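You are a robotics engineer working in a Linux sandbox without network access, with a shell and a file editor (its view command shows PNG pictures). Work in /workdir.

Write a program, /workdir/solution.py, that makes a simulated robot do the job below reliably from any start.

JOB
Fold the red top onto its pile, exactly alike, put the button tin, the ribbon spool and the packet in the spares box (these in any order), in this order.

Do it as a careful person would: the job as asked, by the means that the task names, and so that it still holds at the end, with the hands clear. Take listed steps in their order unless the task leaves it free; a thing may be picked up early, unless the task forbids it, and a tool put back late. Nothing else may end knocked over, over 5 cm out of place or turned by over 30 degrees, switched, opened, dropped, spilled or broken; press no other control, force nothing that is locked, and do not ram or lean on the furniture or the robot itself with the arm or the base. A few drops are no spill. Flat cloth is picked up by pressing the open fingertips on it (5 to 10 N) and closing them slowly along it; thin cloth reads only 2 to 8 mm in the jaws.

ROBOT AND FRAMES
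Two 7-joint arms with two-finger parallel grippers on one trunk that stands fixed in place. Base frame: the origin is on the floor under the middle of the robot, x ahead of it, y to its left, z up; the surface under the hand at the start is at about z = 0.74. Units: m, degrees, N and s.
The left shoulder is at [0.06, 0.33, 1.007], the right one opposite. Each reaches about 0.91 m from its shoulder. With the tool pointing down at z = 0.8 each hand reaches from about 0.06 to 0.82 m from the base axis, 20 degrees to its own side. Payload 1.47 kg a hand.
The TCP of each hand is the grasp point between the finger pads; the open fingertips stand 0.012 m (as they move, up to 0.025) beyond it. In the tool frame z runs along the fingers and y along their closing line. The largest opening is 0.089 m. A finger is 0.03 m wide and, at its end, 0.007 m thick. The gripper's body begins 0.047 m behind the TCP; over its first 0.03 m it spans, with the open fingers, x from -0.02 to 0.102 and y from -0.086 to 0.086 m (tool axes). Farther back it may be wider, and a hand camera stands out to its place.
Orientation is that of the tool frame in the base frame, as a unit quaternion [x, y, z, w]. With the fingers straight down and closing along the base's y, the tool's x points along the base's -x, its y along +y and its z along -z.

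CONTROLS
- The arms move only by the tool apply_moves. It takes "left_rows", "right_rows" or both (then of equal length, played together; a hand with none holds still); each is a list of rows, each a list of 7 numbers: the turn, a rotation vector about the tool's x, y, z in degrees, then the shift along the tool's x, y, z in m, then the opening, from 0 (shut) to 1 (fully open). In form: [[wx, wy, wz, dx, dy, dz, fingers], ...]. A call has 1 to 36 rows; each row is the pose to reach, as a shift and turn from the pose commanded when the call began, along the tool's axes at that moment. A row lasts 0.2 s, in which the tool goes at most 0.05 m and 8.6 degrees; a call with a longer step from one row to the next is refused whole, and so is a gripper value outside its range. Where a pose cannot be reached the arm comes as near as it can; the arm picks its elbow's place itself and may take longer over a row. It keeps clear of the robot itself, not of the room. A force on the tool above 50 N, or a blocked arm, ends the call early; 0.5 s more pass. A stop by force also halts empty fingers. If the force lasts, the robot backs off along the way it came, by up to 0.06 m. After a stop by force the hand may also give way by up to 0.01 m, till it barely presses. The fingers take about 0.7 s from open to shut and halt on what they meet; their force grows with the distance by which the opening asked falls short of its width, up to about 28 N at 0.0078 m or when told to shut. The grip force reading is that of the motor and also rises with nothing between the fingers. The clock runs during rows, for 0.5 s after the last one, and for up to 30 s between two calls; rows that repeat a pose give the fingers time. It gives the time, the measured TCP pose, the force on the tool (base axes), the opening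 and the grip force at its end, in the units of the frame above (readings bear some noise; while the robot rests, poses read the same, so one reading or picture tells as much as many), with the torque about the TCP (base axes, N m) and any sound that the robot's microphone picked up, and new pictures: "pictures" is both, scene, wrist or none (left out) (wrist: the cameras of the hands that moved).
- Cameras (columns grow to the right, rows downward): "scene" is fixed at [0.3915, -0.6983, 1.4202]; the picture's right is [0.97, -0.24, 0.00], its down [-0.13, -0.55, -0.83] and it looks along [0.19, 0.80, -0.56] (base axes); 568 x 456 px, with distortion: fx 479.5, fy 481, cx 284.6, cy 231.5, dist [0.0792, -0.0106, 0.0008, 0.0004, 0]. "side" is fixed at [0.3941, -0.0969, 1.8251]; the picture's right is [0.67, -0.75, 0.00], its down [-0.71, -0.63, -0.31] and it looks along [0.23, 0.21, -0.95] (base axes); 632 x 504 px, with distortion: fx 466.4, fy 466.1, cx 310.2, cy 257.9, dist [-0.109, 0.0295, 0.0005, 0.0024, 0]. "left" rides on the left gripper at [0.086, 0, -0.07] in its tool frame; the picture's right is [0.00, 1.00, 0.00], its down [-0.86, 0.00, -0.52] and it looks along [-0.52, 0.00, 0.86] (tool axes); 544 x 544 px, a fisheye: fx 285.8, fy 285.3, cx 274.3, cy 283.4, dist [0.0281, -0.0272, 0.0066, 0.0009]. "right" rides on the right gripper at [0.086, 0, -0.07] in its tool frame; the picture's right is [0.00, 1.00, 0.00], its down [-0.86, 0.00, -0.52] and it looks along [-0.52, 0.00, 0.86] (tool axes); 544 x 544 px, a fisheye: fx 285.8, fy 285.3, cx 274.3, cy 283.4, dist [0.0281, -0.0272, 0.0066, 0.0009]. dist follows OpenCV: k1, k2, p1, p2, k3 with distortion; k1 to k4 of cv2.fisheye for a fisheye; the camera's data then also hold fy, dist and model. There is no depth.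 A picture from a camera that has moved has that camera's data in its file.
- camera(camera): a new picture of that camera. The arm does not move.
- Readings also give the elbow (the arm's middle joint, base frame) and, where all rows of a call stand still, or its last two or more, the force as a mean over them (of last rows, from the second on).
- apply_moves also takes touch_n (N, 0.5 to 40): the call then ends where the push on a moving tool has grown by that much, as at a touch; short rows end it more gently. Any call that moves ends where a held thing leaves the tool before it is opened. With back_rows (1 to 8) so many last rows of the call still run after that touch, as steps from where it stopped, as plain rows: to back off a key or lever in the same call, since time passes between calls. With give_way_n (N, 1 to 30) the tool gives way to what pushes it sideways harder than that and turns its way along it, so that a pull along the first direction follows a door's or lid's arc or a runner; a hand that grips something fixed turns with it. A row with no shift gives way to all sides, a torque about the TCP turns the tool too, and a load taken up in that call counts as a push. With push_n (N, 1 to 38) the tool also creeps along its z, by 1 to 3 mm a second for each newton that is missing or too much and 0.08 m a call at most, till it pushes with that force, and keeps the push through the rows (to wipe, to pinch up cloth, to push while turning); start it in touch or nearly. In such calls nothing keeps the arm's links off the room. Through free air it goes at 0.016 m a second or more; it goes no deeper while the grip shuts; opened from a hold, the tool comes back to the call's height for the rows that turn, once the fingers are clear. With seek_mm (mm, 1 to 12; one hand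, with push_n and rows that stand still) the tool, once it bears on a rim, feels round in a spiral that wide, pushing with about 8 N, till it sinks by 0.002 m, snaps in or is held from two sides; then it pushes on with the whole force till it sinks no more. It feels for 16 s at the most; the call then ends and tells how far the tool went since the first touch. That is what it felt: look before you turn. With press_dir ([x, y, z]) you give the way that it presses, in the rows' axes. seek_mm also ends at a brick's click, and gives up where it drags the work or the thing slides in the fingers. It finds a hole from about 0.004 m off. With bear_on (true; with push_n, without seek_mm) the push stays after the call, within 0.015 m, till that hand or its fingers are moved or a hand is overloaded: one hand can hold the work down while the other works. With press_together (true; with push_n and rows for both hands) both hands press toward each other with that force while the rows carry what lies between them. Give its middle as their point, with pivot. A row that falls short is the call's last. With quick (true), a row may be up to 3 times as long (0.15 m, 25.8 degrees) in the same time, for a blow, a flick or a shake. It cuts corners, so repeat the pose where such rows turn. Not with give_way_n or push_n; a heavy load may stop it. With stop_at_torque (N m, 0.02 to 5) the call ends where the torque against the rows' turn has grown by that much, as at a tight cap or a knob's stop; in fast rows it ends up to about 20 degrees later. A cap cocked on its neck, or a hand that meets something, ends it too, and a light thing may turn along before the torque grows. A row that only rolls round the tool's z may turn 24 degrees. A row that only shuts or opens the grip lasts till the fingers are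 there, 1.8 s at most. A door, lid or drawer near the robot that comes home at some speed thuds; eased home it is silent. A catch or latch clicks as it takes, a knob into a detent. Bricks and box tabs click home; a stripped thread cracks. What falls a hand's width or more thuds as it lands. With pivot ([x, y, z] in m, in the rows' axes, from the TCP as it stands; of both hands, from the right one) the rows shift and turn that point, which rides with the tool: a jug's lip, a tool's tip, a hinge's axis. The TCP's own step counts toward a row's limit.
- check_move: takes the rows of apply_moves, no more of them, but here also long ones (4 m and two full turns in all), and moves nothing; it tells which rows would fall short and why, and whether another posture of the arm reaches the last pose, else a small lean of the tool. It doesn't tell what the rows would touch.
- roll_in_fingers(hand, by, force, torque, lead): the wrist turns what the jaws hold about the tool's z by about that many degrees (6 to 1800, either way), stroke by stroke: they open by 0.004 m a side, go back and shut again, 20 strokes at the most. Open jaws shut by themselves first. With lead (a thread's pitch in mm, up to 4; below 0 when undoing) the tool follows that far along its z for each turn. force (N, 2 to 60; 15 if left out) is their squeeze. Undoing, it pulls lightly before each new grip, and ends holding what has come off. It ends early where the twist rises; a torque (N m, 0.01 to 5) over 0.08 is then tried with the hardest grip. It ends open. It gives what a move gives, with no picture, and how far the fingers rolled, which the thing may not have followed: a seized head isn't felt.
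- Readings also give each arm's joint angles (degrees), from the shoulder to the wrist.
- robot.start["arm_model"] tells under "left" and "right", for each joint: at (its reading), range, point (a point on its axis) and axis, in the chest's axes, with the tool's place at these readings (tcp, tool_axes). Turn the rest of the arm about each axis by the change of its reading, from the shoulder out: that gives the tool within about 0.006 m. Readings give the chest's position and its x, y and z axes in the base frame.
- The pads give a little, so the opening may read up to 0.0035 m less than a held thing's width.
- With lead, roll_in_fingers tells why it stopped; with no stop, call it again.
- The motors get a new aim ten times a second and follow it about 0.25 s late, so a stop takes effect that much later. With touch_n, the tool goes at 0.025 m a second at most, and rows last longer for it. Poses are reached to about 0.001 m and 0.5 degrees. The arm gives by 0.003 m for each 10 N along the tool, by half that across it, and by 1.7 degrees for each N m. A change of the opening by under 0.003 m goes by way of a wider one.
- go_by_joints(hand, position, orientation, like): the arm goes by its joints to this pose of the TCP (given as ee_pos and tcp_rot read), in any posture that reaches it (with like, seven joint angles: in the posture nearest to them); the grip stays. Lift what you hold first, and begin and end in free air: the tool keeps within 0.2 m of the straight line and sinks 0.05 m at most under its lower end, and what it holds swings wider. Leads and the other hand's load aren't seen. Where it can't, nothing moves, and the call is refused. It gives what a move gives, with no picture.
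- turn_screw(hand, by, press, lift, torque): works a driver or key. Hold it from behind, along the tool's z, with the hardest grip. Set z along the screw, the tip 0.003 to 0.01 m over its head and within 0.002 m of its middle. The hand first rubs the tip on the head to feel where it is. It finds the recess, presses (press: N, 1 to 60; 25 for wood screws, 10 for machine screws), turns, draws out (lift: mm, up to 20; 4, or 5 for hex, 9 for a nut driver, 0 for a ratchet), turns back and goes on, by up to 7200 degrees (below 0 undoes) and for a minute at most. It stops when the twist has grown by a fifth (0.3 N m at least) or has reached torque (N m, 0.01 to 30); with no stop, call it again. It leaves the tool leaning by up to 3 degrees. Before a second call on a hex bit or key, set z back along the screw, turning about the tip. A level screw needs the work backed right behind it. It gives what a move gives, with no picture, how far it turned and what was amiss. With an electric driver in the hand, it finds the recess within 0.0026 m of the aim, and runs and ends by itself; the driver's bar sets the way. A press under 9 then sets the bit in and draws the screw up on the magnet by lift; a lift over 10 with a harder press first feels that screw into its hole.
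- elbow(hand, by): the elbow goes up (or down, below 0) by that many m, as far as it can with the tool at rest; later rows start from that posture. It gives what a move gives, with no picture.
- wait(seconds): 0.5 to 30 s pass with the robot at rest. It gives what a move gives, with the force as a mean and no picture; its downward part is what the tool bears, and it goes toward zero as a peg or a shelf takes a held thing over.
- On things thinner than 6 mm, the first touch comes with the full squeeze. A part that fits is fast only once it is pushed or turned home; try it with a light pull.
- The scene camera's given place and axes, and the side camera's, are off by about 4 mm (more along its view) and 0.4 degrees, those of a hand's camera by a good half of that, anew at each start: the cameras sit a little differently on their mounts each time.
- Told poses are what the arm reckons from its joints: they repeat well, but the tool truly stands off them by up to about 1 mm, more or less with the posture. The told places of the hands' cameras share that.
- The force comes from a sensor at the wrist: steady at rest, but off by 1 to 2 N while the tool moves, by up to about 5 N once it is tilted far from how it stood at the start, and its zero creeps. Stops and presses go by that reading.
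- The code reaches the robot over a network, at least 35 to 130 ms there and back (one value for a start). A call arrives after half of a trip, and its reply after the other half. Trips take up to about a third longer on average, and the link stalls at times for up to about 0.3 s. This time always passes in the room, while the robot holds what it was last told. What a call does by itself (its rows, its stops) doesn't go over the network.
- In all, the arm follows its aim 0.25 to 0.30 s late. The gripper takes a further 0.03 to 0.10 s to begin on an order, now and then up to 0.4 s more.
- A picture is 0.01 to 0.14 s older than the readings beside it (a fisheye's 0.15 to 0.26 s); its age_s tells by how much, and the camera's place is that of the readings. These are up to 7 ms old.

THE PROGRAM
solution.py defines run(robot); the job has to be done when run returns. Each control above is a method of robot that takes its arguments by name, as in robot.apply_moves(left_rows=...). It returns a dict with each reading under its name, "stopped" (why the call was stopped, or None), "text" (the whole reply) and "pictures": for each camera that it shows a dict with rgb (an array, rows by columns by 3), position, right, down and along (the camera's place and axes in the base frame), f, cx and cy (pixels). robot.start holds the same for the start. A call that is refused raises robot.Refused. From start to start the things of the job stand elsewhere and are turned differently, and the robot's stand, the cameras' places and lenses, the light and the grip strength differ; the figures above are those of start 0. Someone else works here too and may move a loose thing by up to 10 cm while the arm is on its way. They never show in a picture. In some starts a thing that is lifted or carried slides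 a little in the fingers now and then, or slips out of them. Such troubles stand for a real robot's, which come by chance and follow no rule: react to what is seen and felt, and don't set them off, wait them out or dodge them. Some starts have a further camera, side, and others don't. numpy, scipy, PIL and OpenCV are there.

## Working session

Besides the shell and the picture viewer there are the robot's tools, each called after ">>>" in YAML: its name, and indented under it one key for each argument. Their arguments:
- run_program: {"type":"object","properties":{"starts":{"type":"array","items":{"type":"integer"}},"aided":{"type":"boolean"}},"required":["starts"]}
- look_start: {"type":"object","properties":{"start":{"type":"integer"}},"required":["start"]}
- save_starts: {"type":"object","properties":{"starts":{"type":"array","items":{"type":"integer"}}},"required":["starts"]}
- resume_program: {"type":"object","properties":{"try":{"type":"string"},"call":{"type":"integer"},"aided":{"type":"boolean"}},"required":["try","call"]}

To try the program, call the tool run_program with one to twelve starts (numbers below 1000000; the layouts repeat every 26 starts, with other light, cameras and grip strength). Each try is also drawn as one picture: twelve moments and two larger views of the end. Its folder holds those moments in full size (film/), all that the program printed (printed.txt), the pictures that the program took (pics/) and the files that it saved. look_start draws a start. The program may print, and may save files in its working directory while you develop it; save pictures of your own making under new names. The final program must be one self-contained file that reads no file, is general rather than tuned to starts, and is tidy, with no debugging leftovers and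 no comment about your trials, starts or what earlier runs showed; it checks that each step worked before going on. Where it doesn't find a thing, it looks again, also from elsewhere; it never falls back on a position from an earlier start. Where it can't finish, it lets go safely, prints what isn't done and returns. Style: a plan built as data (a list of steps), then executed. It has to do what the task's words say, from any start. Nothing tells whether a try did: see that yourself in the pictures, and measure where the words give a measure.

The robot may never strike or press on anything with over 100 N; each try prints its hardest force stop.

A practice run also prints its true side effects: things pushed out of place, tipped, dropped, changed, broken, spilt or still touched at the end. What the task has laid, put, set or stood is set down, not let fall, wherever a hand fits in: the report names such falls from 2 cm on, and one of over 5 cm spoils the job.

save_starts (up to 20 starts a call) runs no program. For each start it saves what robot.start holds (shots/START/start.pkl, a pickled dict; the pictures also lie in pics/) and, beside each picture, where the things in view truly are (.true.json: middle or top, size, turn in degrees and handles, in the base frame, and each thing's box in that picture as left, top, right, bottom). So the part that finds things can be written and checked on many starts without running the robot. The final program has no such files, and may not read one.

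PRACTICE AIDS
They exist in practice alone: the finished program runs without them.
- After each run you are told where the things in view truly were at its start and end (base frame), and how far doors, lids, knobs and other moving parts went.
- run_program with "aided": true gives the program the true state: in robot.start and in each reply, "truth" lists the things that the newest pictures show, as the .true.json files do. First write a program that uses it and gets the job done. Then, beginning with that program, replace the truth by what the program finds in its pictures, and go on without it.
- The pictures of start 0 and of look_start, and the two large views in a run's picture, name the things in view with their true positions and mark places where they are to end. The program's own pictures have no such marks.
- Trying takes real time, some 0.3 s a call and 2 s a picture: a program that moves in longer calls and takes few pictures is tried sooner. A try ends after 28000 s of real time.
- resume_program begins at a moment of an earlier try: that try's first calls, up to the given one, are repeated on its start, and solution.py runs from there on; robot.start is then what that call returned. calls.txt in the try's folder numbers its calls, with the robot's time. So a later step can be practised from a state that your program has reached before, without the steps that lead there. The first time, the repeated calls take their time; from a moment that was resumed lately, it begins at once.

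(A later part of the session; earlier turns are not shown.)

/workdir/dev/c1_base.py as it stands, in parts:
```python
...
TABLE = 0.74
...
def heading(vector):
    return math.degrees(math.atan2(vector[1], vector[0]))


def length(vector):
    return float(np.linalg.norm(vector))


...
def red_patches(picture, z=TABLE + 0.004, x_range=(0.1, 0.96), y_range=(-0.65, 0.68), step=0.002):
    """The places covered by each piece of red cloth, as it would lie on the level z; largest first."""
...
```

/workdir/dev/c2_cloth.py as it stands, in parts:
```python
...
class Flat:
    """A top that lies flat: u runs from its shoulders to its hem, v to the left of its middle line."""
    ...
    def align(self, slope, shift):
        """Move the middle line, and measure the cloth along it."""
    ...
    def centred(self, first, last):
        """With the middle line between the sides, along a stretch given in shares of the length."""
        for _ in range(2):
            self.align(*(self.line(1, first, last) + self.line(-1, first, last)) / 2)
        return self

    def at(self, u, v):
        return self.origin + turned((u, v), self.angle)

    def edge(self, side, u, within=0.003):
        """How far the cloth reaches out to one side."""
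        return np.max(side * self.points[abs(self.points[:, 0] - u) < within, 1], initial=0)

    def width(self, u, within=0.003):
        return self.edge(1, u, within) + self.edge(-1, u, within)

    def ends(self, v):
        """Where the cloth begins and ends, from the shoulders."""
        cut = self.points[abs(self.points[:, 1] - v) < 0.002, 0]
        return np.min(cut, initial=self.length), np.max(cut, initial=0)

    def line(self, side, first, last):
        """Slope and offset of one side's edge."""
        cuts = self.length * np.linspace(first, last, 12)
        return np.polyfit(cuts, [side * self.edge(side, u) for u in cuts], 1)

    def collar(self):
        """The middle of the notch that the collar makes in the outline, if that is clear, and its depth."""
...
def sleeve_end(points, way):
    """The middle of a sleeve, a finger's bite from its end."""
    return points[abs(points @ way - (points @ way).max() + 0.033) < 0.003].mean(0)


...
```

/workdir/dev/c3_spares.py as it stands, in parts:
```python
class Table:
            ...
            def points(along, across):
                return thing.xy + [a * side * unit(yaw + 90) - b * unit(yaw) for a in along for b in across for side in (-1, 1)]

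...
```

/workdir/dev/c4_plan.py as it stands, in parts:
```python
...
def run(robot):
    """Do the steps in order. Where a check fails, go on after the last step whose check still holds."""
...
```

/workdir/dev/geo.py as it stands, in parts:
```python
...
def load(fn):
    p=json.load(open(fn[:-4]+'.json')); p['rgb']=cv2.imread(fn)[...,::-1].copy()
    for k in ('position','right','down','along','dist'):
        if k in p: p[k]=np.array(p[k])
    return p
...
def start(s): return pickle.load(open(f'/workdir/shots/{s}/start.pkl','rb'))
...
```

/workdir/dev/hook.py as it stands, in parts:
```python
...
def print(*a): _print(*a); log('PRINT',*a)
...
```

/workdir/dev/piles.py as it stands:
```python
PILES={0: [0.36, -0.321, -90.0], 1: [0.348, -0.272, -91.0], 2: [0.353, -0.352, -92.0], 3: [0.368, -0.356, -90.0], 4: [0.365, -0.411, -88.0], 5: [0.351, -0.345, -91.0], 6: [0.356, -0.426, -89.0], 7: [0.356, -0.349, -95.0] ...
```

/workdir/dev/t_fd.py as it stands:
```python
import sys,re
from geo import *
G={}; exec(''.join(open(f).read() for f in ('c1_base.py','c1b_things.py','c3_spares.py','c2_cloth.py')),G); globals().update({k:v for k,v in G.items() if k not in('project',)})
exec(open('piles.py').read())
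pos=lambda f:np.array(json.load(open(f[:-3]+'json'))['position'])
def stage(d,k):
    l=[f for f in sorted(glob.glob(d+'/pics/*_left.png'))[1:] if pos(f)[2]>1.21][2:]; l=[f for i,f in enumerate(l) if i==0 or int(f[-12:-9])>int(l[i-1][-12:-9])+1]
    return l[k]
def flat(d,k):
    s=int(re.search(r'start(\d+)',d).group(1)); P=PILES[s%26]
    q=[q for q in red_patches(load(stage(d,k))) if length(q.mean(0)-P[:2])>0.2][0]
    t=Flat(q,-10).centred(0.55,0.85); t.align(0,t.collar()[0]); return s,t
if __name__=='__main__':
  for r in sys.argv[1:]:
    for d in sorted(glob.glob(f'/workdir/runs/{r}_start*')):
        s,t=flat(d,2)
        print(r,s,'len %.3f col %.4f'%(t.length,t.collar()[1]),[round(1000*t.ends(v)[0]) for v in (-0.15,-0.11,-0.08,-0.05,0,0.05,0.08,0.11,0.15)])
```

View /workdir/dev/b.png

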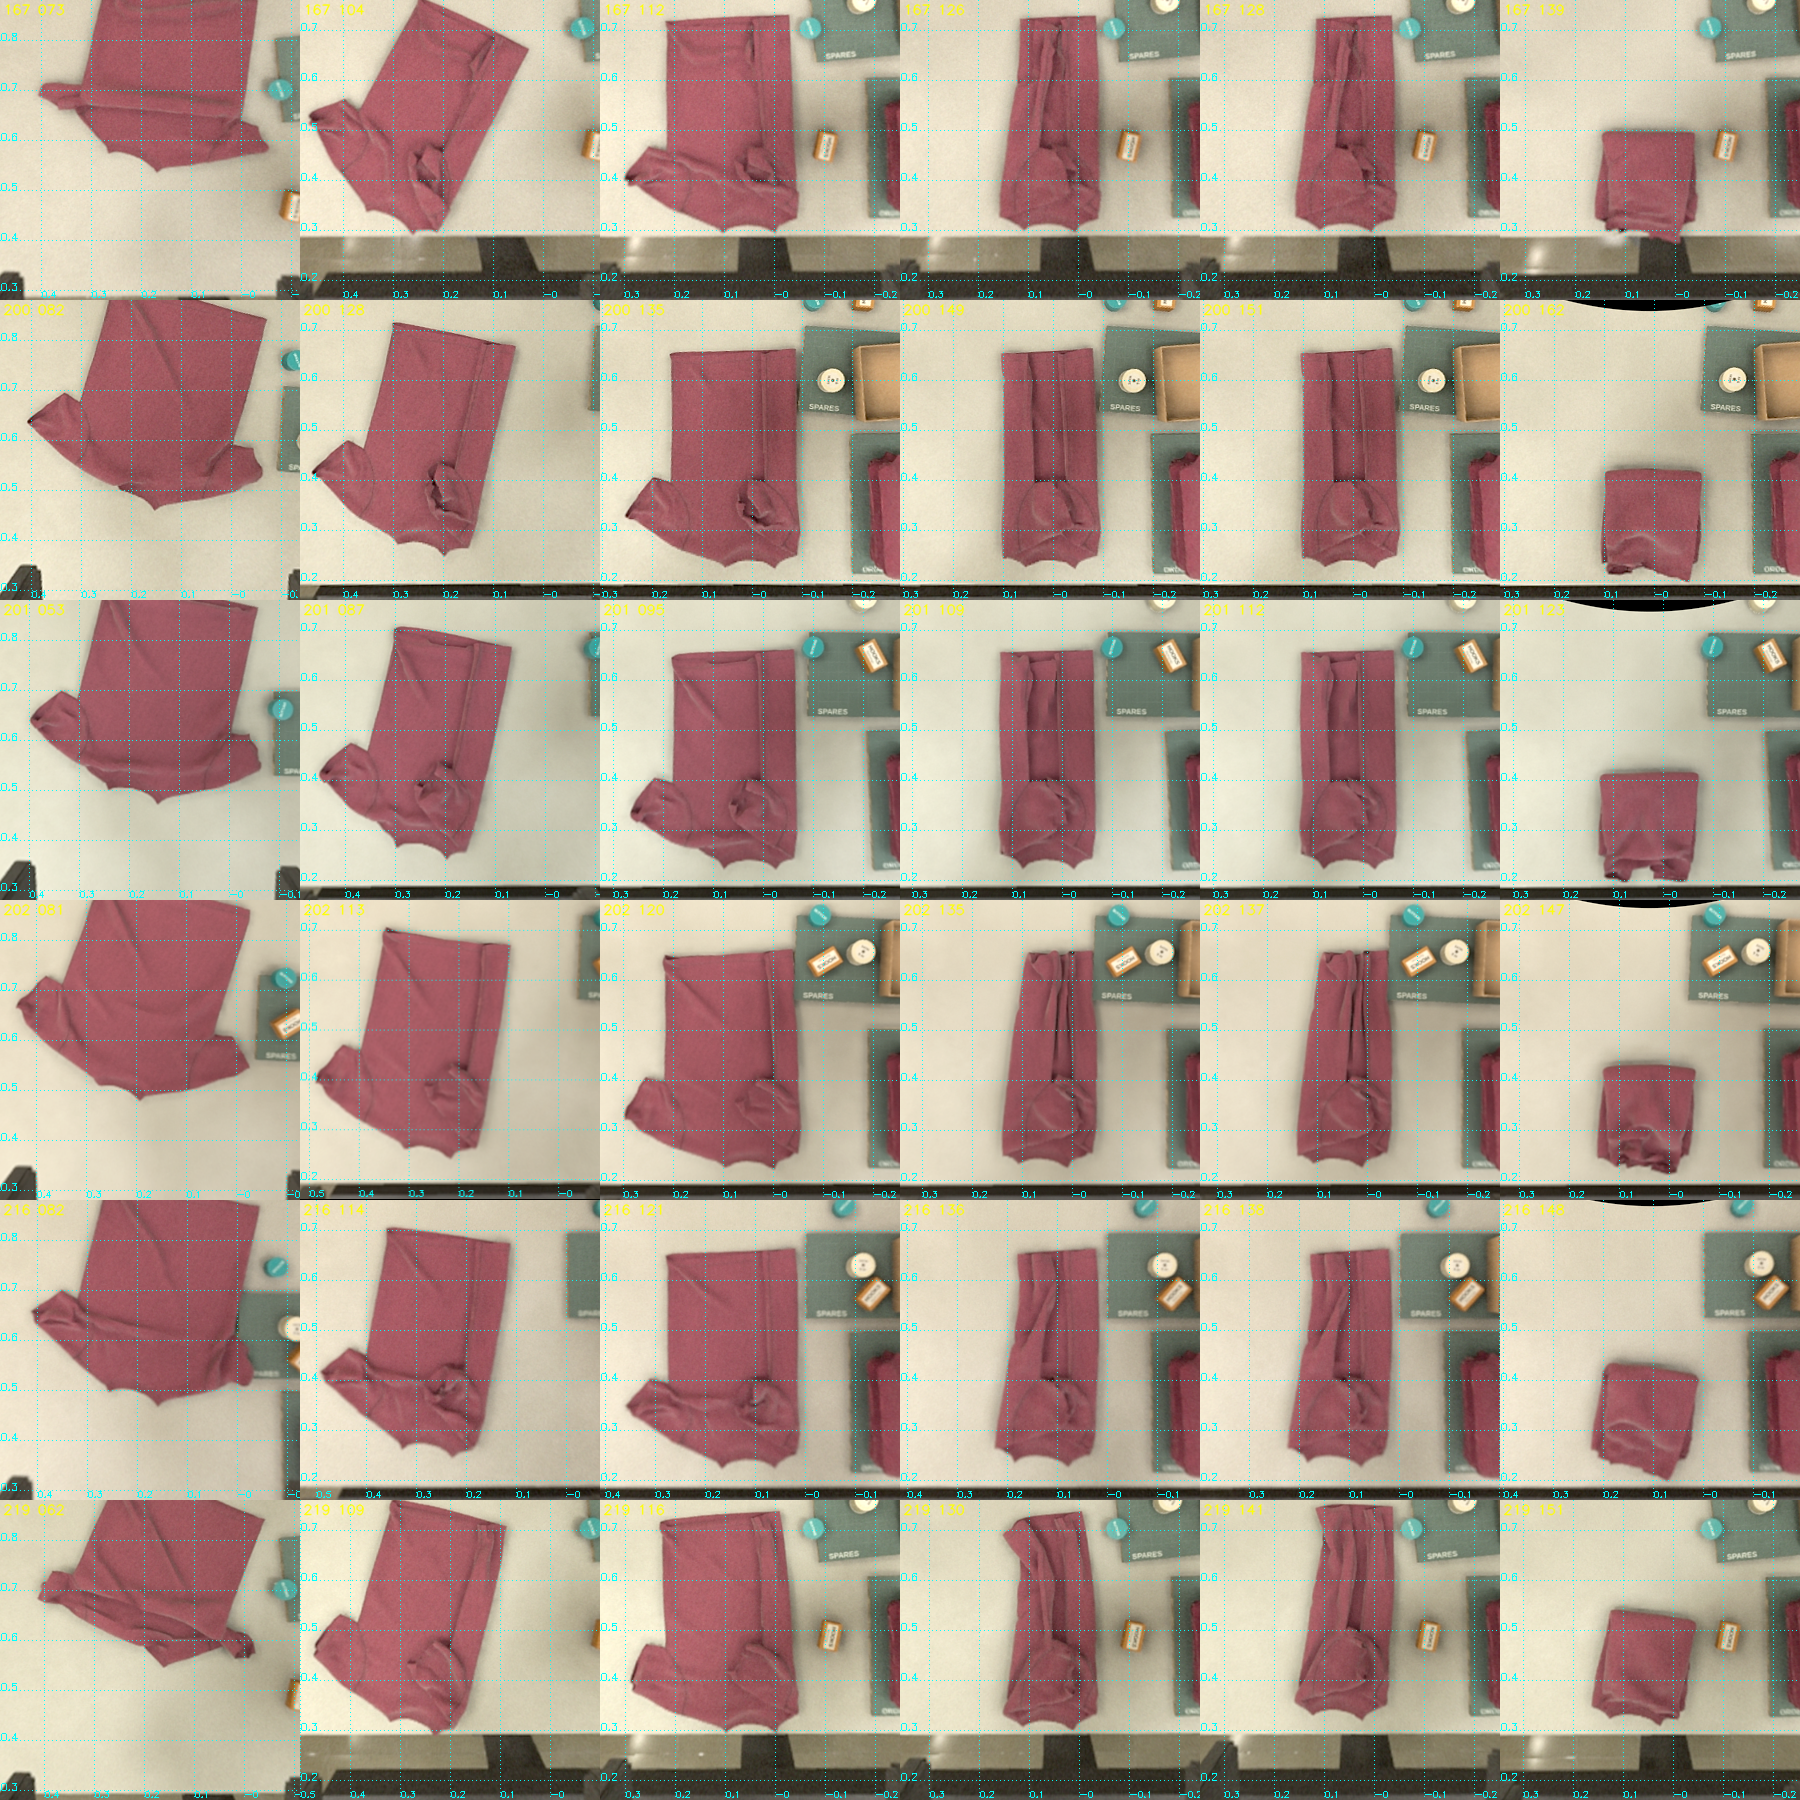

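```bash
cd /workdir/dev; cat > t_cr.py <<'EOF'
import sys,re
from t_fd import *
def looks_(d):
    l=[f for f in sorted(glob.glob(d+'/pics/*_left.png'))[1:] if pos(f)[2]>1.21][2:]
    return [f for i,f in enumerate(l) if i==0 or int(f[-12:-9])>int(l[i-1][-12:-9])+1]
rows=[]
for r in sys.argv[1:]:
  for d in sorted(glob.glob(f'/workdir/runs/{r}_start*')):
    s=int(re.search(r'start(\d+)',d).group(1)); P=PILES[s%26]
    st=[]
    for f in looks_(d)[2:]:
        try:
            q=[q for q in red_patches(load(f),TABLE+0.008) if length(q.mean(0)-P[:2])>0.2][0]
        except IndexError: continue
        st.append((len(q)*4e-6,q))
    try:
        full=[q for a,q in st if a>0.118][-1]; one=[q for a,q in st if 0.09<a<0.118][-1]; two=[q for a,q in st if 0.055<a<0.085][0]
    except IndexError: print(s,'skip',[round(a,3) for a,q in st]); continue
    t0=Flat(full,-10).centred(0.55,0.85); t0.align(0,t0.collar()[0])
    t1=Flat(one,0); t1.align(*t1.line(1,0.55,0.85)-(0,min(0.155,t1.width(0.25)-0.08))); c1=t1.collar(); t1.align(0,c1[0])
    t2=Flat(two,t1.angle).centred(0.14,0.48); c2=t2.collar(); da=t2.angle-t1.angle
    # strip in the frame of before the fold
    t3=Flat(two,t1.angle); t3.align(0,(t1.origin-t3.origin)@t1.v)
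    sl=lambda t,side: sleeve_end(t.points[t.points[:,0]<0.26]*(1,side),(0,1))
    m=lambda a:np.round(1000*np.array(a)).astype(int)
    R=[t1.edge(-1,u) for u in (0.05,0.1,0.2,0.36)]; L=[t3.edge(1,u) for u in (0.05,0.1,0.2,0.36)]
    print(r,s,'Rsl',m(sl(t0,-1)),'R',m(R),'| c1',m(c1),'Lsl',m(sl(t1,1)),'e',m([t1.edge(1,0.25),t1.edge(1,0.36)]),'L',m(L),'c3',m(t3.collar()),'| c2',m(c2),'%.1f'%da)
    rows.append([*sl(t0,-1),*R,c1[0],*sl(t1,1),t1.edge(1,0.25),*L,c2[0]])
np.save('cr.npy',rows)
A=np.array(rows)*1000; print(A.mean(0).round(),A.std(0).round(1),sep='\n')
EOF
python t_cr.py 033 035 039 040
```

```text
033 130 Rsl [127 203] R [91 90 90 94] | c1 [ 2 14] Lsl [131 191] e [153 152] L [94 92 88 88] c3 [ 2 14] | c2 [ 0 14] -0.9
033 131 Rsl [121 196] R [ 95 101 101 107] | c1 [-8 12] Lsl [121 211] e [163 163] L [91 91 87 83] c3 [ 2 12] | c2 [ 2 12] -2.1
033 132 Rsl [129 200] R [87 88 90 92] | c1 [ 8 11] Lsl [120 201] e [147 148] L [97 94 91 82] c3 [ 0 11] | c2 [-4 11] -1.3
033 133 Rsl [126 202] R [84 87 83 80] | c1 [-4 12] Lsl [110 196] e [154 158] L [31 73 78  0] c3 [26 10] | c2 [0 5] -17.4
033 134 Rsl [119 209] R [87 86 84 83] | c1 [ 4 12] Lsl [121 206] e [147 147] L [91 90 88 89] c3 [ 2 11] | c2 [-2 11] -0.2
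033 135 Rsl [130 202] R [80 82 85 86] | c1 [ 4 11] Lsl [123 205] e [151 152] L [98 96 93 90] c3 [ 0 10] | c2 [-12  10] -2.1
033 136 Rsl [124 204] R [91 94 96 96] | c1 [ 8 13] Lsl [129 207] e [147 148] L [99 96 96 90] c3 [-2 13] | c2 [-2 13] -0.5
033 138 Rsl [117 207] R [83 84 81 84] | c1 [ 2 13] Lsl [132 197] e [145 144] L [89 88 89 78] c3 [ 4 13] | c2 [ 0 13] 0.1
033 141 Rsl [127 205] R [91 89 88 87] | c1 [ 0 13] Lsl [123 202] e [154 155] L [93 91 88 65] c3 [ 4 13] | c2 [ 0 13] -0.7
033 145 Rsl [129 197] R [93 92 87 85] | c1 [ 2 11] Lsl [115 203] e [154 155] L [91 88 89 87] c3 [ 0 11] | c2 [ 2 11] 0.4
033 152 Rsl [130 189] R [88 89 88 95] | c1 [-8 12] Lsl [123 197] e [163 163] L [90 89 88 85] c3 [ 8 11] | c2 [ 4 11] -1.2
033 154 Rsl [119 199] R [87 86 84 89] | c1 [ 4 11] Lsl [124 199] e [145 146] L [97 96 92 78] c3 [ 0 11] | c2 [-6 11] -0.9
035 137 Rsl [117 202] R [ 93  95  95 101] | c1 [ 6 13] Lsl [122 203] e [149 149] L [93 95 91 91] c3 [ 2 13] | c2 [-2 13] -1.2
035 139 Rsl [132 204] R [84 84 81 82] | c1 [ 0 11] Lsl [120 208] e [152 152] L [100  99  95  98] c3 [ 6 12] | c2 [-2 12] -0.3
035 140 Rsl [126 203] R [91 93 89 97] | c1 [0 9] Lsl [120 205] e [155 155] L [93 93 89 81] c3 [ 2 10] | c2 [ 0 10] -0.5
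035 142 Rsl [128 197] R [86 87 85 86] | c1 [ 4 12] Lsl [119 200] e [152 152] L [98 97 91 82] c3 [ 2 11] | c2 [-6 11] -1.4
035 143 Rsl [124 199] R [ 89  92  95 101] | c1 [10 11] Lsl [123 201] e [144 145] L [99 96 89 63] c3 [ 2 11] | c2 [-6 11] -3.0
035 144 Rsl [119 204] R [91 91 91 95] | c1 [8 9] Lsl [124 203] e [147 147] L [97 93 91 93] c3 [2 9] | c2 [-2  9] -0.8
035 146 Rsl [130 192] R [86 87 89 91] | c1 [ 8 10] Lsl [118 199] e [147 147] L [94 97 89 49] c3 [ 4 10] | c2 [-6 10] -2.9
035 147 Rsl [128 198] R [ 90  92  93 100] | c1 [-2 11] Lsl [125 197] e [157 156] L [92 92 89 86] c3 [ 2 12] | c2 [ 0 12] -1.1
035 148 Rsl [128 200] R [91 91 89 89] | c1 [ 2 11] Lsl [120 209] e [153 153] L [95 93 89 87] c3 [ 0 11] | c2 [-2 11] -0.7
035 149 Rsl [138 192] R [87 86 86 87] | c1 [ 4 11] Lsl [117 200] e [151 151] L [89 90 88 83] c3 [-2 11] | c2 [-4 11] 0.1
035 150 Rsl [129 195] R [98 96 94 97] | c1 [ 4 11] Lsl [124 201] e [151 151] L [93 88 86 71] c3 [ 2 12] | c2 [ 6 12] -0.1
035 164 Rsl [127 204] R [95 94 90 88] | c1 [ 4 13] Lsl [118 191] e [151 151] L [91 96 84 43] c3 [ 6 14] | c2 [ 0 14] -2.6
039 151 Rsl [128 196] R [89 89 85 85] | c1 [-12  12] Lsl [118 201] e [167 167] L [93 91 89 87] c3 [ 0 12] | c2 [ 0 12] 0.6
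039 153 Rsl [125 201] R [ 89  94  96 101] | c1 [ 2 12] Lsl [130 192] e [153 153] L [93 90 86 73] c3 [ 2 12] | c2 [-2 12] -2.0
039 155 Rsl [125 204] R [87 88 83 83] | c1 [-6 14] Lsl [121 207] e [159 163] L [105 102  95  91] c3 [ 6 13] | c2 [-4 13] -1.2
039 159 Rsl [127 202] R [89 91 87 85] | c1 [ 0 13] Lsl [121 207] e [155 155] L [95 93 91 87] c3 [ 2 13] | c2 [ 0 13] -0.2
039 167 Rsl [125 208] R [ 96 100  96  98] | c1 [16 13] Lsl [124 180] e [136 136] L [76 92 86 82] c3 [ 2 13] | c2 [ 0 12] -2.2
039 169 Rsl [131 192] R [87 87 87 90] | c1 [-10  10] Lsl [125 208] e [165 166] L [93 93 85 76] c3 [10 11] | c2 [ 0 11] -3.0
039 171 Rsl [116 202] R [87 88 86 88] | c1 [ 2 11] Lsl [121 207] e [153 152] L [99 96 90 78] c3 [ 2 11] | c2 [-8 11] -2.0
039 172 Rsl [130 197] R [90 90 89 86] | c1 [-4 12] Lsl [122 196] e [159 158] L [86 90 87 92] c3 [ 6 11] | c2 [ 0 11] -1.1
039 176 Rsl [132 199] R [87 89 93 91] | c1 [12 10] Lsl [126 202] e [143 143] L [97 93 81 47] c3 [ 4 10] | c2 [-4 10] -4.2
039 178 Rsl [134 186] R [89 88 86 89] | c1 [-4 11] Lsl [126 199] e [159 159] L [95 94 90 95] c3 [4 9] | c2 [2 9] -0.1
039 180 Rsl [143 183] R [88 87 85 85] | c1 [-12  13] Lsl [116 216] e [166 167] L [92 87 75 51] c3 [14 13] | c2 [ 2 13] -5.0
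039 190 Rsl [129 202] R [85 84 86 82] | c1 [-4 10] Lsl [113 204] e [158 158] L [97 96 88 78] c3 [ 6 10] | c2 [-6 10] -3.5
040 167 Rsl [136 195] R [97 93 89 83] | c1 [-4 11] Lsl [116 209] e [159 159] L [101  97  83  63] c3 [ 6 11] | c2 [-2 11] -3.5
040 200 Rsl [130 195] R [97 95 91 93] | c1 [ 4 12] Lsl [116 211] e [151 153] L [93 93 89 91] c3 [ 0 11] | c2 [ 0 11] 0.0
040 201 Rsl [129 199] R [89 89 88 85] | c1 [ 4 13] Lsl [120 202] e [151 151] L [95 98 96 97] c3 [ 0 14] | c2 [-4 14] -0.6
040 202 Rsl [130 194] R [95 96 92 84] | c1 [-12  10] Lsl [119 214] e [166 166] L [91 88 78 54] c3 [10 10] | c2 [ 6 10] -3.5
040 204 Rsl [133 196] R [89 88 83 82] | c1 [-2 12] Lsl [118 208] e [157 158] L [95 95 91 84] c3 [ 2 11] | c2 [-2 11] -0.2
040 206 Rsl [133 182] R [103 103  99 100] | c1 [-2 10] Lsl [118 208] e [156 156] L [89 85 74 50] c3 [ 8 11] | c2 [10 11] -3.3
040 209 Rsl [129 207] R [91 91 89 89] | c1 [-2 13] Lsl [124 205] e [157 157] L [99 95 89 69] c3 [ 6 13] | c2 [-4 13] -3.0
040 216 Rsl [126 197] R [99 97 95 97] | c1 [-2 13] Lsl [123 205] e [157 157] L [105  97  81  57] c3 [16 12] | c2 [ 2 12] -6.3
040 219 Rsl [133 195] R [94 89 85 73] | c1 [-10  13] Lsl [118 198] e [164 165] L [92 83 69 77] c3 [14 12] | c2 [ 8 12] -4.0
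223 skip [0.1, 0.098, 0.099, 0.099, 0.1, 0.101, 0.102]
040 245 Rsl [136 199] R [95 95 93 95] | c1 [ 6 13] Lsl [120 207] e [149 149] L [101  93  77  45] c3 [10 12] | c2 [ 2 12] -5.3
040 249 Rsl [119 200] R [93 95 91 93] | c1 [ 4 12] Lsl [123 204] e [151 151] L [85 87 85 83] c3 [ 2 11] | c2 [ 6 11] 0.1
[128. 199.  90.  91.  89.  90.   1. 121. 203. 154.  93.  92.  87.  75.
  -1.]
[ 5.5  5.9  4.5  4.6  4.7  6.9  6.3  4.3  6.4  6.7 10.4  4.7  5.7 18.7
  4.1]
```

```bash
cd /workdir/dev; cat t_on.py; cat > t_pk.py <<'EOF'
import sys,re,subprocess
from t_fd import *
def looks_(d):
    l=[f for f in sorted(glob.glob(d+'/pics/*_left.png'))[1:] if pos(f)[2]>1.21][2:]
    return [f for i,f in enumerate(l) if i==0 or int(f[-12:-9])>int(l[i-1][-12:-9])+1]
rows=[]
for r in sys.argv[1:]:
  on={}
  for l in subprocess.run(['python','t_on.py',r],capture_output=True,text=True).stdout.splitlines():
      on[int(l.split()[0])]=[float(x) for x in re.findall(r'-?\d+\.?\d*',l.split('|')[-1])]
  for d in sorted(glob.glob(f'/workdir/runs/{r}_start*')):
    s=int(re.search(r'start(\d+)',d).group(1)); P=PILES[s%26]
    if (r,s) in (('033',133),('039',167),('040',223)): continue
    L=looks_(d)
    get=lambda f,h:[q for q in red_patches(load(f),TABLE+h) if length(q.mean(0)-P[:2])>0.2][0]
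    t2=Flat(get(L[-2],0.008),0).centred(0.14,0.48); top=Flat(get(L[-1],0.014),t2.angle)
    end=np.median([top.ends(v)[1] for v in (-0.05,0,0.05)]); right,left=(top.edge(sd,end-0.03) for sd in (-1,1))
    fold=top.at(end,(left-right)/2); c=t2.collar()[0]; front=fold-t2.at(0,c/2); ang=heading(front)
    foldang=top.angle-np.degrees((top.ends(0.06)[1]-top.ends(-0.06)[1])/0.12)
    row=[t2.angle,1000*c,ang,foldang,1000*length(front),1000*top.length,1000*(left+right),1000*fold[1],1000*fold[0],1000*P[0],1000*P[1],P[2],*on[s][1:9]]
    print(r,s,np.round(row,1).tolist()); rows.append([int(r),s,*row])
np.save('pk.npy',rows)
EOF
python t_pk.py 033 035 039 040
```

```text
import sys,re
from geo import *
G={}; exec(open('c1_base.py').read()+open('c1b_things.py').read(),G); globals().update({k:v for k,v in G.items() if k not in('project',)})
exec(open('piles.py').read())
pos=lambda f:np.array(json.load(open(f[:-3]+'json'))['position'])
for d in sorted(glob.glob(f'/workdir/runs/{sys.argv[1]}_start*')):
    s=int(re.search(r'start(\d+)',d).group(1)); P=PILES[s%26]; R=sorted(glob.glob(d+'/pics/*_right.png'))[1:]
    o=[s,'first',[(round(len(q)*4e-6,3),round(squareness(q),2)) for q in red_patches(load(R[0]),0.8)]]
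    r=[f for f in R if np.linalg.norm(pos(f)[:2]-(P[0]+0.066,P[1]))<0.05 and abs(pos(f)[2]-1.144)<0.01]
    for f,z in zip((r[0],r[-1])[:len(r)],(0.8,0.822)):
        p=load(f); q=min(red_patches(p,z),key=lambda q:length(q.mean(0)-P[:2])); zz=z+(0.003 if z==0.8 else 0.02)
        pr=pattern(p,q[np.linalg.norm(q-q.mean(0),axis=1)<0.085],zz); w,V=np.linalg.eigh(np.cov(pr.T)); a=P[2]+90
        u,v=(q-P[:2])@unit(a),(q-P[:2])@unit(a+90)
        cuts=np.linspace(-0.085,0.06,12); sl=np.polyfit(cuts,[(v[abs(u-c)<0.003].max()+v[abs(u-c)<0.003].min())/2 for c in cuts],1)[0]
        o+=['| sq%.2f'%squareness(q),'ext',np.round(1000*np.array([u.min(),u.max(),v.min(),v.max()])).astype(int),'sl%.1f'%np.degrees(sl),'print',np.round(1000*np.array([(pr.mean(0)-P[:2])@unit(a),(pr.mean(0)-P[:2])@unit(a+90)])).astype(int),'%.1f'%wrap(heading(V[:,1])-a,180),len(pr)]
    print(*[str(x).replace('np.float64','') for x in o])
033 130 [-1.1, 0.0, -1.1, 1.0, 195.1, 214.9, 184.1, 21.4, 424.0, 360.0, -321.0, -90.0, -106.0, 114.0, -87.0, 97.0, -1.3, 18.0, 9.0, -0.8]
033 131 [-2.2, 2.0, -2.3, -2.9, 200.6, 215.8, 194.3, 39.8, 430.1, 348.0, -272.0, -91.0, -112.0, 119.0, -100.0, 109.0, 5.9, 10.0, 22.0, -2.8]
033 132 [-1.8, -4.0, -1.2, -2.9, 189.5, 207.0, 190.2, 0.1, 420.0, 353.0, -352.0, -92.0, -113.0, 113.0, -99.0, 100.0, 4.6, 9.0, 3.0, 4.1]
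033 134 [-0.6, 0.0, 1.5, 4.8, 189.6, 213.5, 174.0, 8.7, 420.1, 365.0, -411.0, -88.0, -113.0, 112.0, -92.0, 90.0, 1.2, 8.0, 3.0, 8.6]
033 135 [-1.7, -10.0, 2.5, 1.9, 197.6, 203.3, 186.2, 16.1, 430.2, 351.0, -345.0, -91.0, -120.0, 118.0, -99.0, 98.0, 2.9, 14.0, -4.0, 0.1]
033 136 [0.5, -2.0, 2.0, 1.9, 192.5, 213.2, 194.0, 9.2, 420.0, 356.0, -426.0, -89.0, -107.0, 117.0, -105.0, 97.0, 2.1, 11.0, -3.0, 0.4]
033 138 [0.3, 0.0, 2.5, 3.8, 196.4, 205.9, 174.0, 115.1, 424.0, 360.0, -203.0, -89.0, -104.0, 121.0, -98.0, 88.0, 0.2, 26.0, -13.0, 3.1]
033 141 [-1.4, 0.0, -2.7, -4.8, 197.4, 213.4, 178.1, 42.2, 497.9, 468.0, -305.0, -89.0, -121.0, 113.0, -90.0, 107.0, 1.9, 12.0, 9.0, 1.9]
033 145 [-0.1, 2.0, -0.0, -1.9, 187.9, 217.9, 184.0, -0.0, 434.0, 407.0, -380.0, -96.0, -114.0, 109.0, -93.0, 95.0, 1.8, 8.0, 7.0, 4.4]
033 152 [-0.5, 4.0, -1.5, -1.0, 186.1, 214.0, 182.0, 78.7, 418.5, 353.0, -245.0, -92.0, -106.0, 115.0, -90.0, 94.0, 0.8, 9.0, 19.0, -2.4]
033 154 [-0.2, -8.0, 1.1, 1.0, 194.0, 206.3, 180.0, 93.9, 426.2, 357.0, -230.0, -93.0, -112.0, 114.0, -103.0, 90.0, 4.5, 14.0, -6.0, 11.7]
035 137 [-1.2, -2.0, -2.0, -2.9, 190.1, 207.2, 194.1, -3.6, 419.0, 356.0, -349.0, -95.0, -110.0, 121.0, -105.0, 101.0, 3.4, 26.0, 6.0, 5.6]
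035 139 [-0.6, -4.0, 1.4, 1.9, 187.6, 210.8, 180.0, 13.7, 422.0, 348.0, -360.0, -87.0, -114.0, 112.0, -91.0, 96.0, 2.1, 13.0, 1.0, 5.7]
035 140 [-0.6, -2.0, 0.7, -1.9, 186.0, 207.2, 182.1, 6.7, 415.5, 357.0, -333.0, -95.0, -115.0, 110.0, -93.0, 105.0, 2.9, 6.0, 11.0, 0.4]
035 142 [-2.2, -6.0, -1.1, -0.0, 190.1, 210.2, 182.3, 3.9, 422.0, 354.0, -428.0, -91.0, -109.0, 127.0, -100.0, 97.0, 4.0, 23.0, 1.0, 7.7]
035 143 [-2.4, -6.0, 1.1, -1.0, 200.3, 205.1, 196.3, 50.7, 434.4, 349.0, -290.0, -87.0, -121.0, 117.0, -95.0, 107.0, 3.5, 20.0, 6.0, 3.1]
035 144 [-1.2, -4.0, -0.4, 1.0, 185.0, 210.3, 184.1, 3.4, 416.0, 360.0, -397.0, -85.0, -106.0, 119.0, -89.0, 104.0, 3.2, 17.0, 10.0, 4.8]
035 146 [-3.1, -6.0, -0.8, -3.8, 182.7, 211.9, 180.5, 72.3, 415.5, 357.0, -248.0, -94.0, -127.0, 100.0, -95.0, 97.0, 2.5, -5.0, 1.0, 5.0]
035 147 [-0.9, 0.0, 0.2, -0.0, 191.4, 208.4, 190.1, 6.5, 422.1, 356.0, -350.0, -96.0, -104.0, 128.0, -100.0, 95.0, 3.1, 23.0, 10.0, -0.6]
035 148 [-0.6, -2.0, 0.1, 1.9, 187.5, 216.0, 184.0, 7.7, 418.0, 354.0, -312.0, -89.0, -109.0, 111.0, -94.0, 94.0, 1.1, 9.0, 5.0, 4.0]
035 149 [-0.2, -4.0, 0.4, -1.0, 194.0, 205.9, 184.0, 25.9, 425.8, 366.0, -332.0, -87.0, -109.0, 118.0, -104.0, 85.0, 1.5, 21.0, -4.0, 3.5]
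035 150 [0.3, 4.0, 0.2, 2.9, 187.7, 204.4, 188.0, 60.2, 418.0, 361.0, -304.0, -90.0, -113.0, 105.0, -96.0, 96.0, -0.4, 3.0, 2.0, -2.1]
035 164 [-3.4, -2.0, -2.8, -3.9, 188.6, 218.9, 178.5, 103.2, 427.3, 360.0, -203.0, -89.0, -108.0, 111.0, -100.0, 92.0, 0.1, 6.0, -2.0, -3.7]
039 151 [0.6, 0.0, -1.1, -1.9, 188.6, 213.5, 180.0, -1.7, 420.0, 347.0, -366.0, -89.0, -110.0, 116.0, -89.0, 98.0, -0.6, 14.0, 12.0, -4.6]
039 153 [-0.9, -2.0, -0.5, -1.9, 190.4, 215.1, 186.1, 28.5, 421.2, 347.0, -351.0, -90.0, -105.0, 115.0, -97.0, 93.0, 2.2, 11.0, 1.0, -2.9]
039 155 [-2.2, -6.0, -1.0, -5.7, 190.0, 217.6, 182.2, 5.9, 422.1, 350.0, -323.0, -86.0, -107.0, 110.0, -93.0, 100.0, -1.1, 12.0, 6.0, -7.0]
039 159 [-0.0, 0.0, 0.1, -0.0, 184.1, 206.0, 178.0, 3.0, 416.0, 368.0, -356.0, -90.0, -118.0, 104.0, -90.0, 96.0, -1.4, -2.0, 9.0, -1.3]
039 169 [-3.1, -2.0, -2.3, -1.9, 192.0, 211.2, 180.3, 42.3, 426.2, 349.0, -290.0, -87.0, -104.0, 121.0, -84.0, 103.0, 1.8, 16.0, 19.0, -2.2]
039 171 [-1.3, -6.0, 0.4, 3.8, 197.1, 211.9, 182.1, 4.3, 450.1, 407.0, -380.0, -96.0, -110.0, 113.0, -94.0, 97.0, 1.1, 18.0, 0.0, -0.8]
039 172 [-2.8, 0.0, -3.6, -1.0, 188.6, 201.0, 180.4, 62.5, 424.4, 357.0, -248.0, -94.0, -109.0, 118.0, -98.0, 105.0, 6.4, 15.0, 20.0, 1.6]
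039 176 [-3.5, -4.0, -2.1, -2.9, 198.3, 204.9, 180.5, 54.1, 433.3, 361.0, -304.0, -90.0, -109.0, 119.0, -100.0, 90.0, -0.1, 23.0, -8.0, -4.3]
039 178 [1.0, 0.0, 2.0, 0.0, 185.7, 208.0, 184.1, 86.5, 416.8, 353.0, -245.0, -92.0, -107.0, 116.0, -98.0, 101.0, 5.4, 8.0, 16.0, 6.5]
039 180 [-3.9, 4.0, -4.0, -1.9, 188.0, 206.7, 162.4, 93.1, 424.1, 357.0, -230.0, -93.0, -110.0, 116.0, -85.0, 89.0, 2.3, 16.0, 9.0, -5.4]
039 190 [-3.4, -8.0, -3.6, -4.8, 188.1, 223.9, 172.5, 106.2, 420.9, 360.0, -203.0, -89.0, -107.0, 109.0, -102.0, 87.0, -3.0, 5.0, -10.0, -6.7]
040 167 [-3.3, -4.0, -2.1, -1.0, 191.3, 217.6, 174.5, 51.3, 496.2, 468.0, -305.0, -89.0, -110.0, 107.0, -100.0, 88.0, -1.0, 14.0, -1.0, 0.7]
040 200 [0.0, 0.0, -0.9, -1.0, 190.1, 218.0, 186.0, 3.0, 422.0, 354.0, -312.0, -89.0, -112.0, 111.0, -93.0, 104.0, -1.6, 15.0, 10.0, 2.0]
040 201 [-0.7, -2.0, -0.6, 1.9, 186.6, 211.6, 186.1, 28.6, 416.0, 366.0, -332.0, -87.0, -105.0, 107.0, -96.0, 97.0, 1.1, 7.0, -1.0, 0.9]
040 202 [-3.9, 8.0, -5.1, -1.9, 194.1, 207.9, 172.4, 38.1, 430.0, 361.0, -304.0, -90.0, -109.0, 105.0, -88.0, 98.0, 3.4, 4.0, 28.0, 0.1]
040 204 [-1.6, 0.0, -1.0, -0.0, 198.2, 209.1, 173.9, 82.2, 433.5, 353.0, -245.0, -92.0, -108.0, 123.0, -96.0, 96.0, 2.9, 18.0, 7.0, 3.1]
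040 206 [-1.5, 14.0, -3.3, -2.9, 197.9, 209.3, 176.2, 103.2, 460.7, 357.0, -230.0, -93.0, -115.0, 113.0, -100.0, 99.0, 0.5, 11.0, 16.0, -0.7]
040 209 [-2.8, 0.0, -2.5, -1.0, 186.7, 212.9, 182.4, 41.5, 422.1, 348.0, -272.0, -91.0, -111.0, 115.0, -98.0, 99.0, 3.9, 11.0, 7.0, 5.6]
040 216 [-6.2, 2.0, -7.3, -7.6, 186.0, 214.7, 183.1, 105.5, 424.6, 360.0, -203.0, -89.0, -125.0, 103.0, -88.0, 112.0, 4.7, -7.0, 18.0, 4.7]
040 219 [-6.1, 6.0, -8.1, -7.7, 201.1, 211.1, 167.0, 42.0, 531.4, 468.0, -305.0, -89.0, -128.0, 114.0, -85.0, 96.0, 1.8, 11.0, 28.0, -1.3]
040 245 [-5.5, 0.0, -6.4, -4.9, 190.7, 212.1, 177.3, 43.2, 492.5, 468.0, -305.0, -89.0, -116.0, 109.0, -93.0, 101.0, -1.2, 12.0, 6.0, 1.5]
040 249 [-0.2, 6.0, -2.7, -1.0, 189.8, 211.6, 180.0, -6.1, 443.8, 407.0, -380.0, -96.0, -109.0, 113.0, -95.0, 95.0, -1.7, 16.0, 9.0, 1.6]
```

```bash
cd /workdir/dev; python - <<'EOF'
import numpy as np
np.set_printoptions(suppress=True,linewidth=200,precision=2)
A=np.load('pk.npy'); n='run s sa c ang fa front len w fy fx px py pa u0 u1 v0 v1 sl prx pry pra'.split(); D=dict(zip(n,A.T))
D['vm']=(D['v0']+D['v1'])/2; D['da']=D['ang']-D['sa']; D['dfa']=D['fa']-D['ang']; D['col']=D['pry']+85*np.radians(D['pra'])
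for r in (33,35,39,40):
    m=D['run']==r; print(r,{k:(round(D[k][m].mean(),1),round(D[k][m].std(),1)) for k in ('u0','u1','vm','sl','prx','pry','pra','col')}.__repr__().replace('np.float64',''))
for y in ('pry','col','vm','sl','pra','u0','u1','prx'):
    print(y,{k:round(np.corrcoef(D[k],D[y])[0,1],2) for k in 'sa c ang fa da dfa front len w fy py pa'.split()}.__repr__().replace('np.float64',''))
for y,ks in (('pry',['c']),('pry',['c','ang']),('col',['c']),('vm',['c']),('vm',['c','ang'])):
    X=np.c_[np.ones(len(A)),*[D[k] for k in ks]]; b=np.linalg.lstsq(X,D[y],rcond=None)[0]; print(y,ks,b,D[y].std(),(D[y]-X@b).std())
EOF
diff <(grep -n "goal = \|aim = \|angle, aim" old/solution_033.py old/solution_035.py old/solution_039.py) /dev/null; python t_on.py 040 | sed 's/first[^|]*//' | cut -d'|' -f1,2
```

```text
33 {'u0': ((-111.6), (5.3)), 'u1': ((115.0), (3.3)), 'vm': ((0.4), (4.3)), 'sl': ((2.2), (2.0)), 'prx': ((12.6), (5.1)), 'pry': ((4.2), (10.1)), 'pra': ((2.6), (4.3)), 'col': ((8.0), (8.5))}
35 {'u0': ((-112.1), (6.2)), 'u1': ((114.9), (8.0)), 'vm': ((0.3), (4.6)), 'sl': ((2.3), (1.3)), 'prx': ((13.5), (9.3)), 'pry': ((3.9), (4.7)), 'pra': ((2.8), (3.4)), 'col': ((8.0), (6.7))}
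39 {'u0': ((-108.7), (3.5)), 'u1': ((114.3), (4.7)), 'vm': ((1.3), (4.5)), 'sl': ((1.2), (2.7)), 'prx': ((12.4), (6.5)), 'pry': ((6.7), (9.7)), 'pra': ((-2.5), (3.8)), 'col': ((3.1), (13.5))}
40 {'u0': ((-113.5), (6.8)), 'u1': ((110.9), (5.3)), 'vm': ((2.4), (4.5)), 'sl': ((1.2), (2.2)), 'prx': ((10.2), (6.6)), 'pry': ((11.5), (9.5)), 'pra': ((1.7), (2.0)), 'col': ((14.0), (9.0))}
pry {'sa': (-0.27), 'c': (0.64), 'ang': (-0.52), 'fa': (-0.38), 'da': (-0.56), 'dfa': (0.11), 'front': (0.02), 'len': (-0.03), 'w': (-0.09), 'fy': (-0.06), 'py': (0.08), 'pa': (-0.11)}
col {'sa': (-0.12), 'c': (0.47), 'ang': (-0.3), 'fa': (-0.15), 'da': (-0.37), 'dfa': (0.17), 'front': (-0.06), 'len': (-0.16), 'w': (0.02), 'fy': (-0.1), 'py': (-0.02), 'pa': (-0.16)}
vm {'sa': (-0.27), 'c': (0.28), 'ang': (-0.35), 'fa': (-0.3), 'da': (-0.28), 'dfa': (-0.0), 'front': (-0.07), 'len': (0.02), 'w': (0.03), 'fy': (-0.16), 'py': (-0.02), 'pa': (0.14)}
sl {'sa': (-0.09), 'c': (-0.06), 'ang': (0.04), 'fa': (0.0), 'da': (0.19), 'dfa': (-0.06), 'front': (0.06), 'len': (-0.43), 'w': (0.3), 'fy': (0.07), 'py': (0.07), 'pa': (-0.24)}
pra {'sa': (0.21), 'c': (-0.17), 'ang': (0.28), 'fa': (0.32), 'da': (0.23), 'dfa': (0.13), 'front': (-0.14), 'len': (-0.24), 'w': (0.17), 'fy': (-0.09), 'py': (-0.16), 'pa': (-0.11)}
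u0 {'sa': (0.4), 'c': (-0.05), 'ang': (0.3), 'fa': (0.42), 'da': (0.01), 'dfa': (0.25), 'front': (-0.11), 'len': (0.11), 'w': (0.09), 'fy': (-0.06), 'py': (-0.09), 'pa': (0.05)}
u1 {'sa': (0.18), 'c': (-0.12), 'ang': (0.23), 'fa': (0.22), 'da': (0.18), 'dfa': (0.04), 'front': (0.41), 'len': (-0.3), 'w': (0.2), 'fy': (-0.11), 'py': (-0.17), 'pa': (-0.1)}
prx {'sa': (0.19), 'c': (-0.18), 'ang': (0.23), 'fa': (0.28), 'da': (0.17), 'dfa': (0.13), 'front': (0.49), 'len': (-0.29), 'w': (0.12), 'fy': (-0.2), 'py': (-0.22), 'pa': (-0.05)}
pry ['c'] [7.84 1.33] 9.210139340241637 7.063598541540674
pry ['c', 'ang'] [ 6.12  1.06 -1.12] 9.210139340241637 6.653753238912087
col ['c'] [9.36 1.11] 10.439789530084083 9.213131920577313
vm ['c'] [1.37 0.28] 4.541523103405446 4.3640080944941335
vm ['c', 'ang'] [ 0.54  0.15 -0.54] 4.541523103405446 4.211256796721818
1,4d0
< old/solution_033.py:966:        goal = pile.xy - 0.5 * (length(front) - 0.205) * ahead + (0.006, -0.004)
< old/solution_035.py:967:        goal = pile.xy - 0.5 * (length(front) - 0.205) * ahead + (0.006, -0.004)
< old/solution_039.py:965:        angle, aim = heading(front), pile.angle - 1.5
< old/solution_039.py:969:        goal = pile.xy - 0.5 * (length(front) - 0.205) * unit(aim) + (0.006, -0.004)
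167 | sq0.92 ext [-106  107  -88   94] sl1.4 print [8 3] -5.8 653 
200 | sq0.93 ext [-112  105  -87   95] sl0.9 print [4 5] -3.7 640 
201 | sq0.92 ext [-107  107  -86   95] sl0.5 print [7 5] -6.1 566 
202 | sq0.94 ext [-107  105  -88   90] sl1.3 print [6 1] -4.5 576 
204 | sq0.93 ext [-107  111  -87   98] sl1.4 print [9 5] -5.4 669 
206 | sq0.93 ext [-111  108  -87   96] sl1.6 print [6 4] -3.3 660 
209 | sq0.92 ext [-108  111  -92   93] sl1.4 print [9 1] -5.3 624 
216 | sq0.93 ext [-110  105  -88   94] sl0.6 print [5 3] -7.1 614 
219 | sq0.93 ext [-114  107  -88   96] sl1.7 print [3 4] -4.7 670 
223 | sq0.92 ext [-110  106  -88   96] sl1.7 print [5 4] -5.7 620
245 | sq0.93 ext [-110  107  -84   98] sl1.5 print [6 7] -6.1 619 
249 | sq0.92 ext [-111  105  -90   92] sl1.4 print [4 2] -8.4 577 
```

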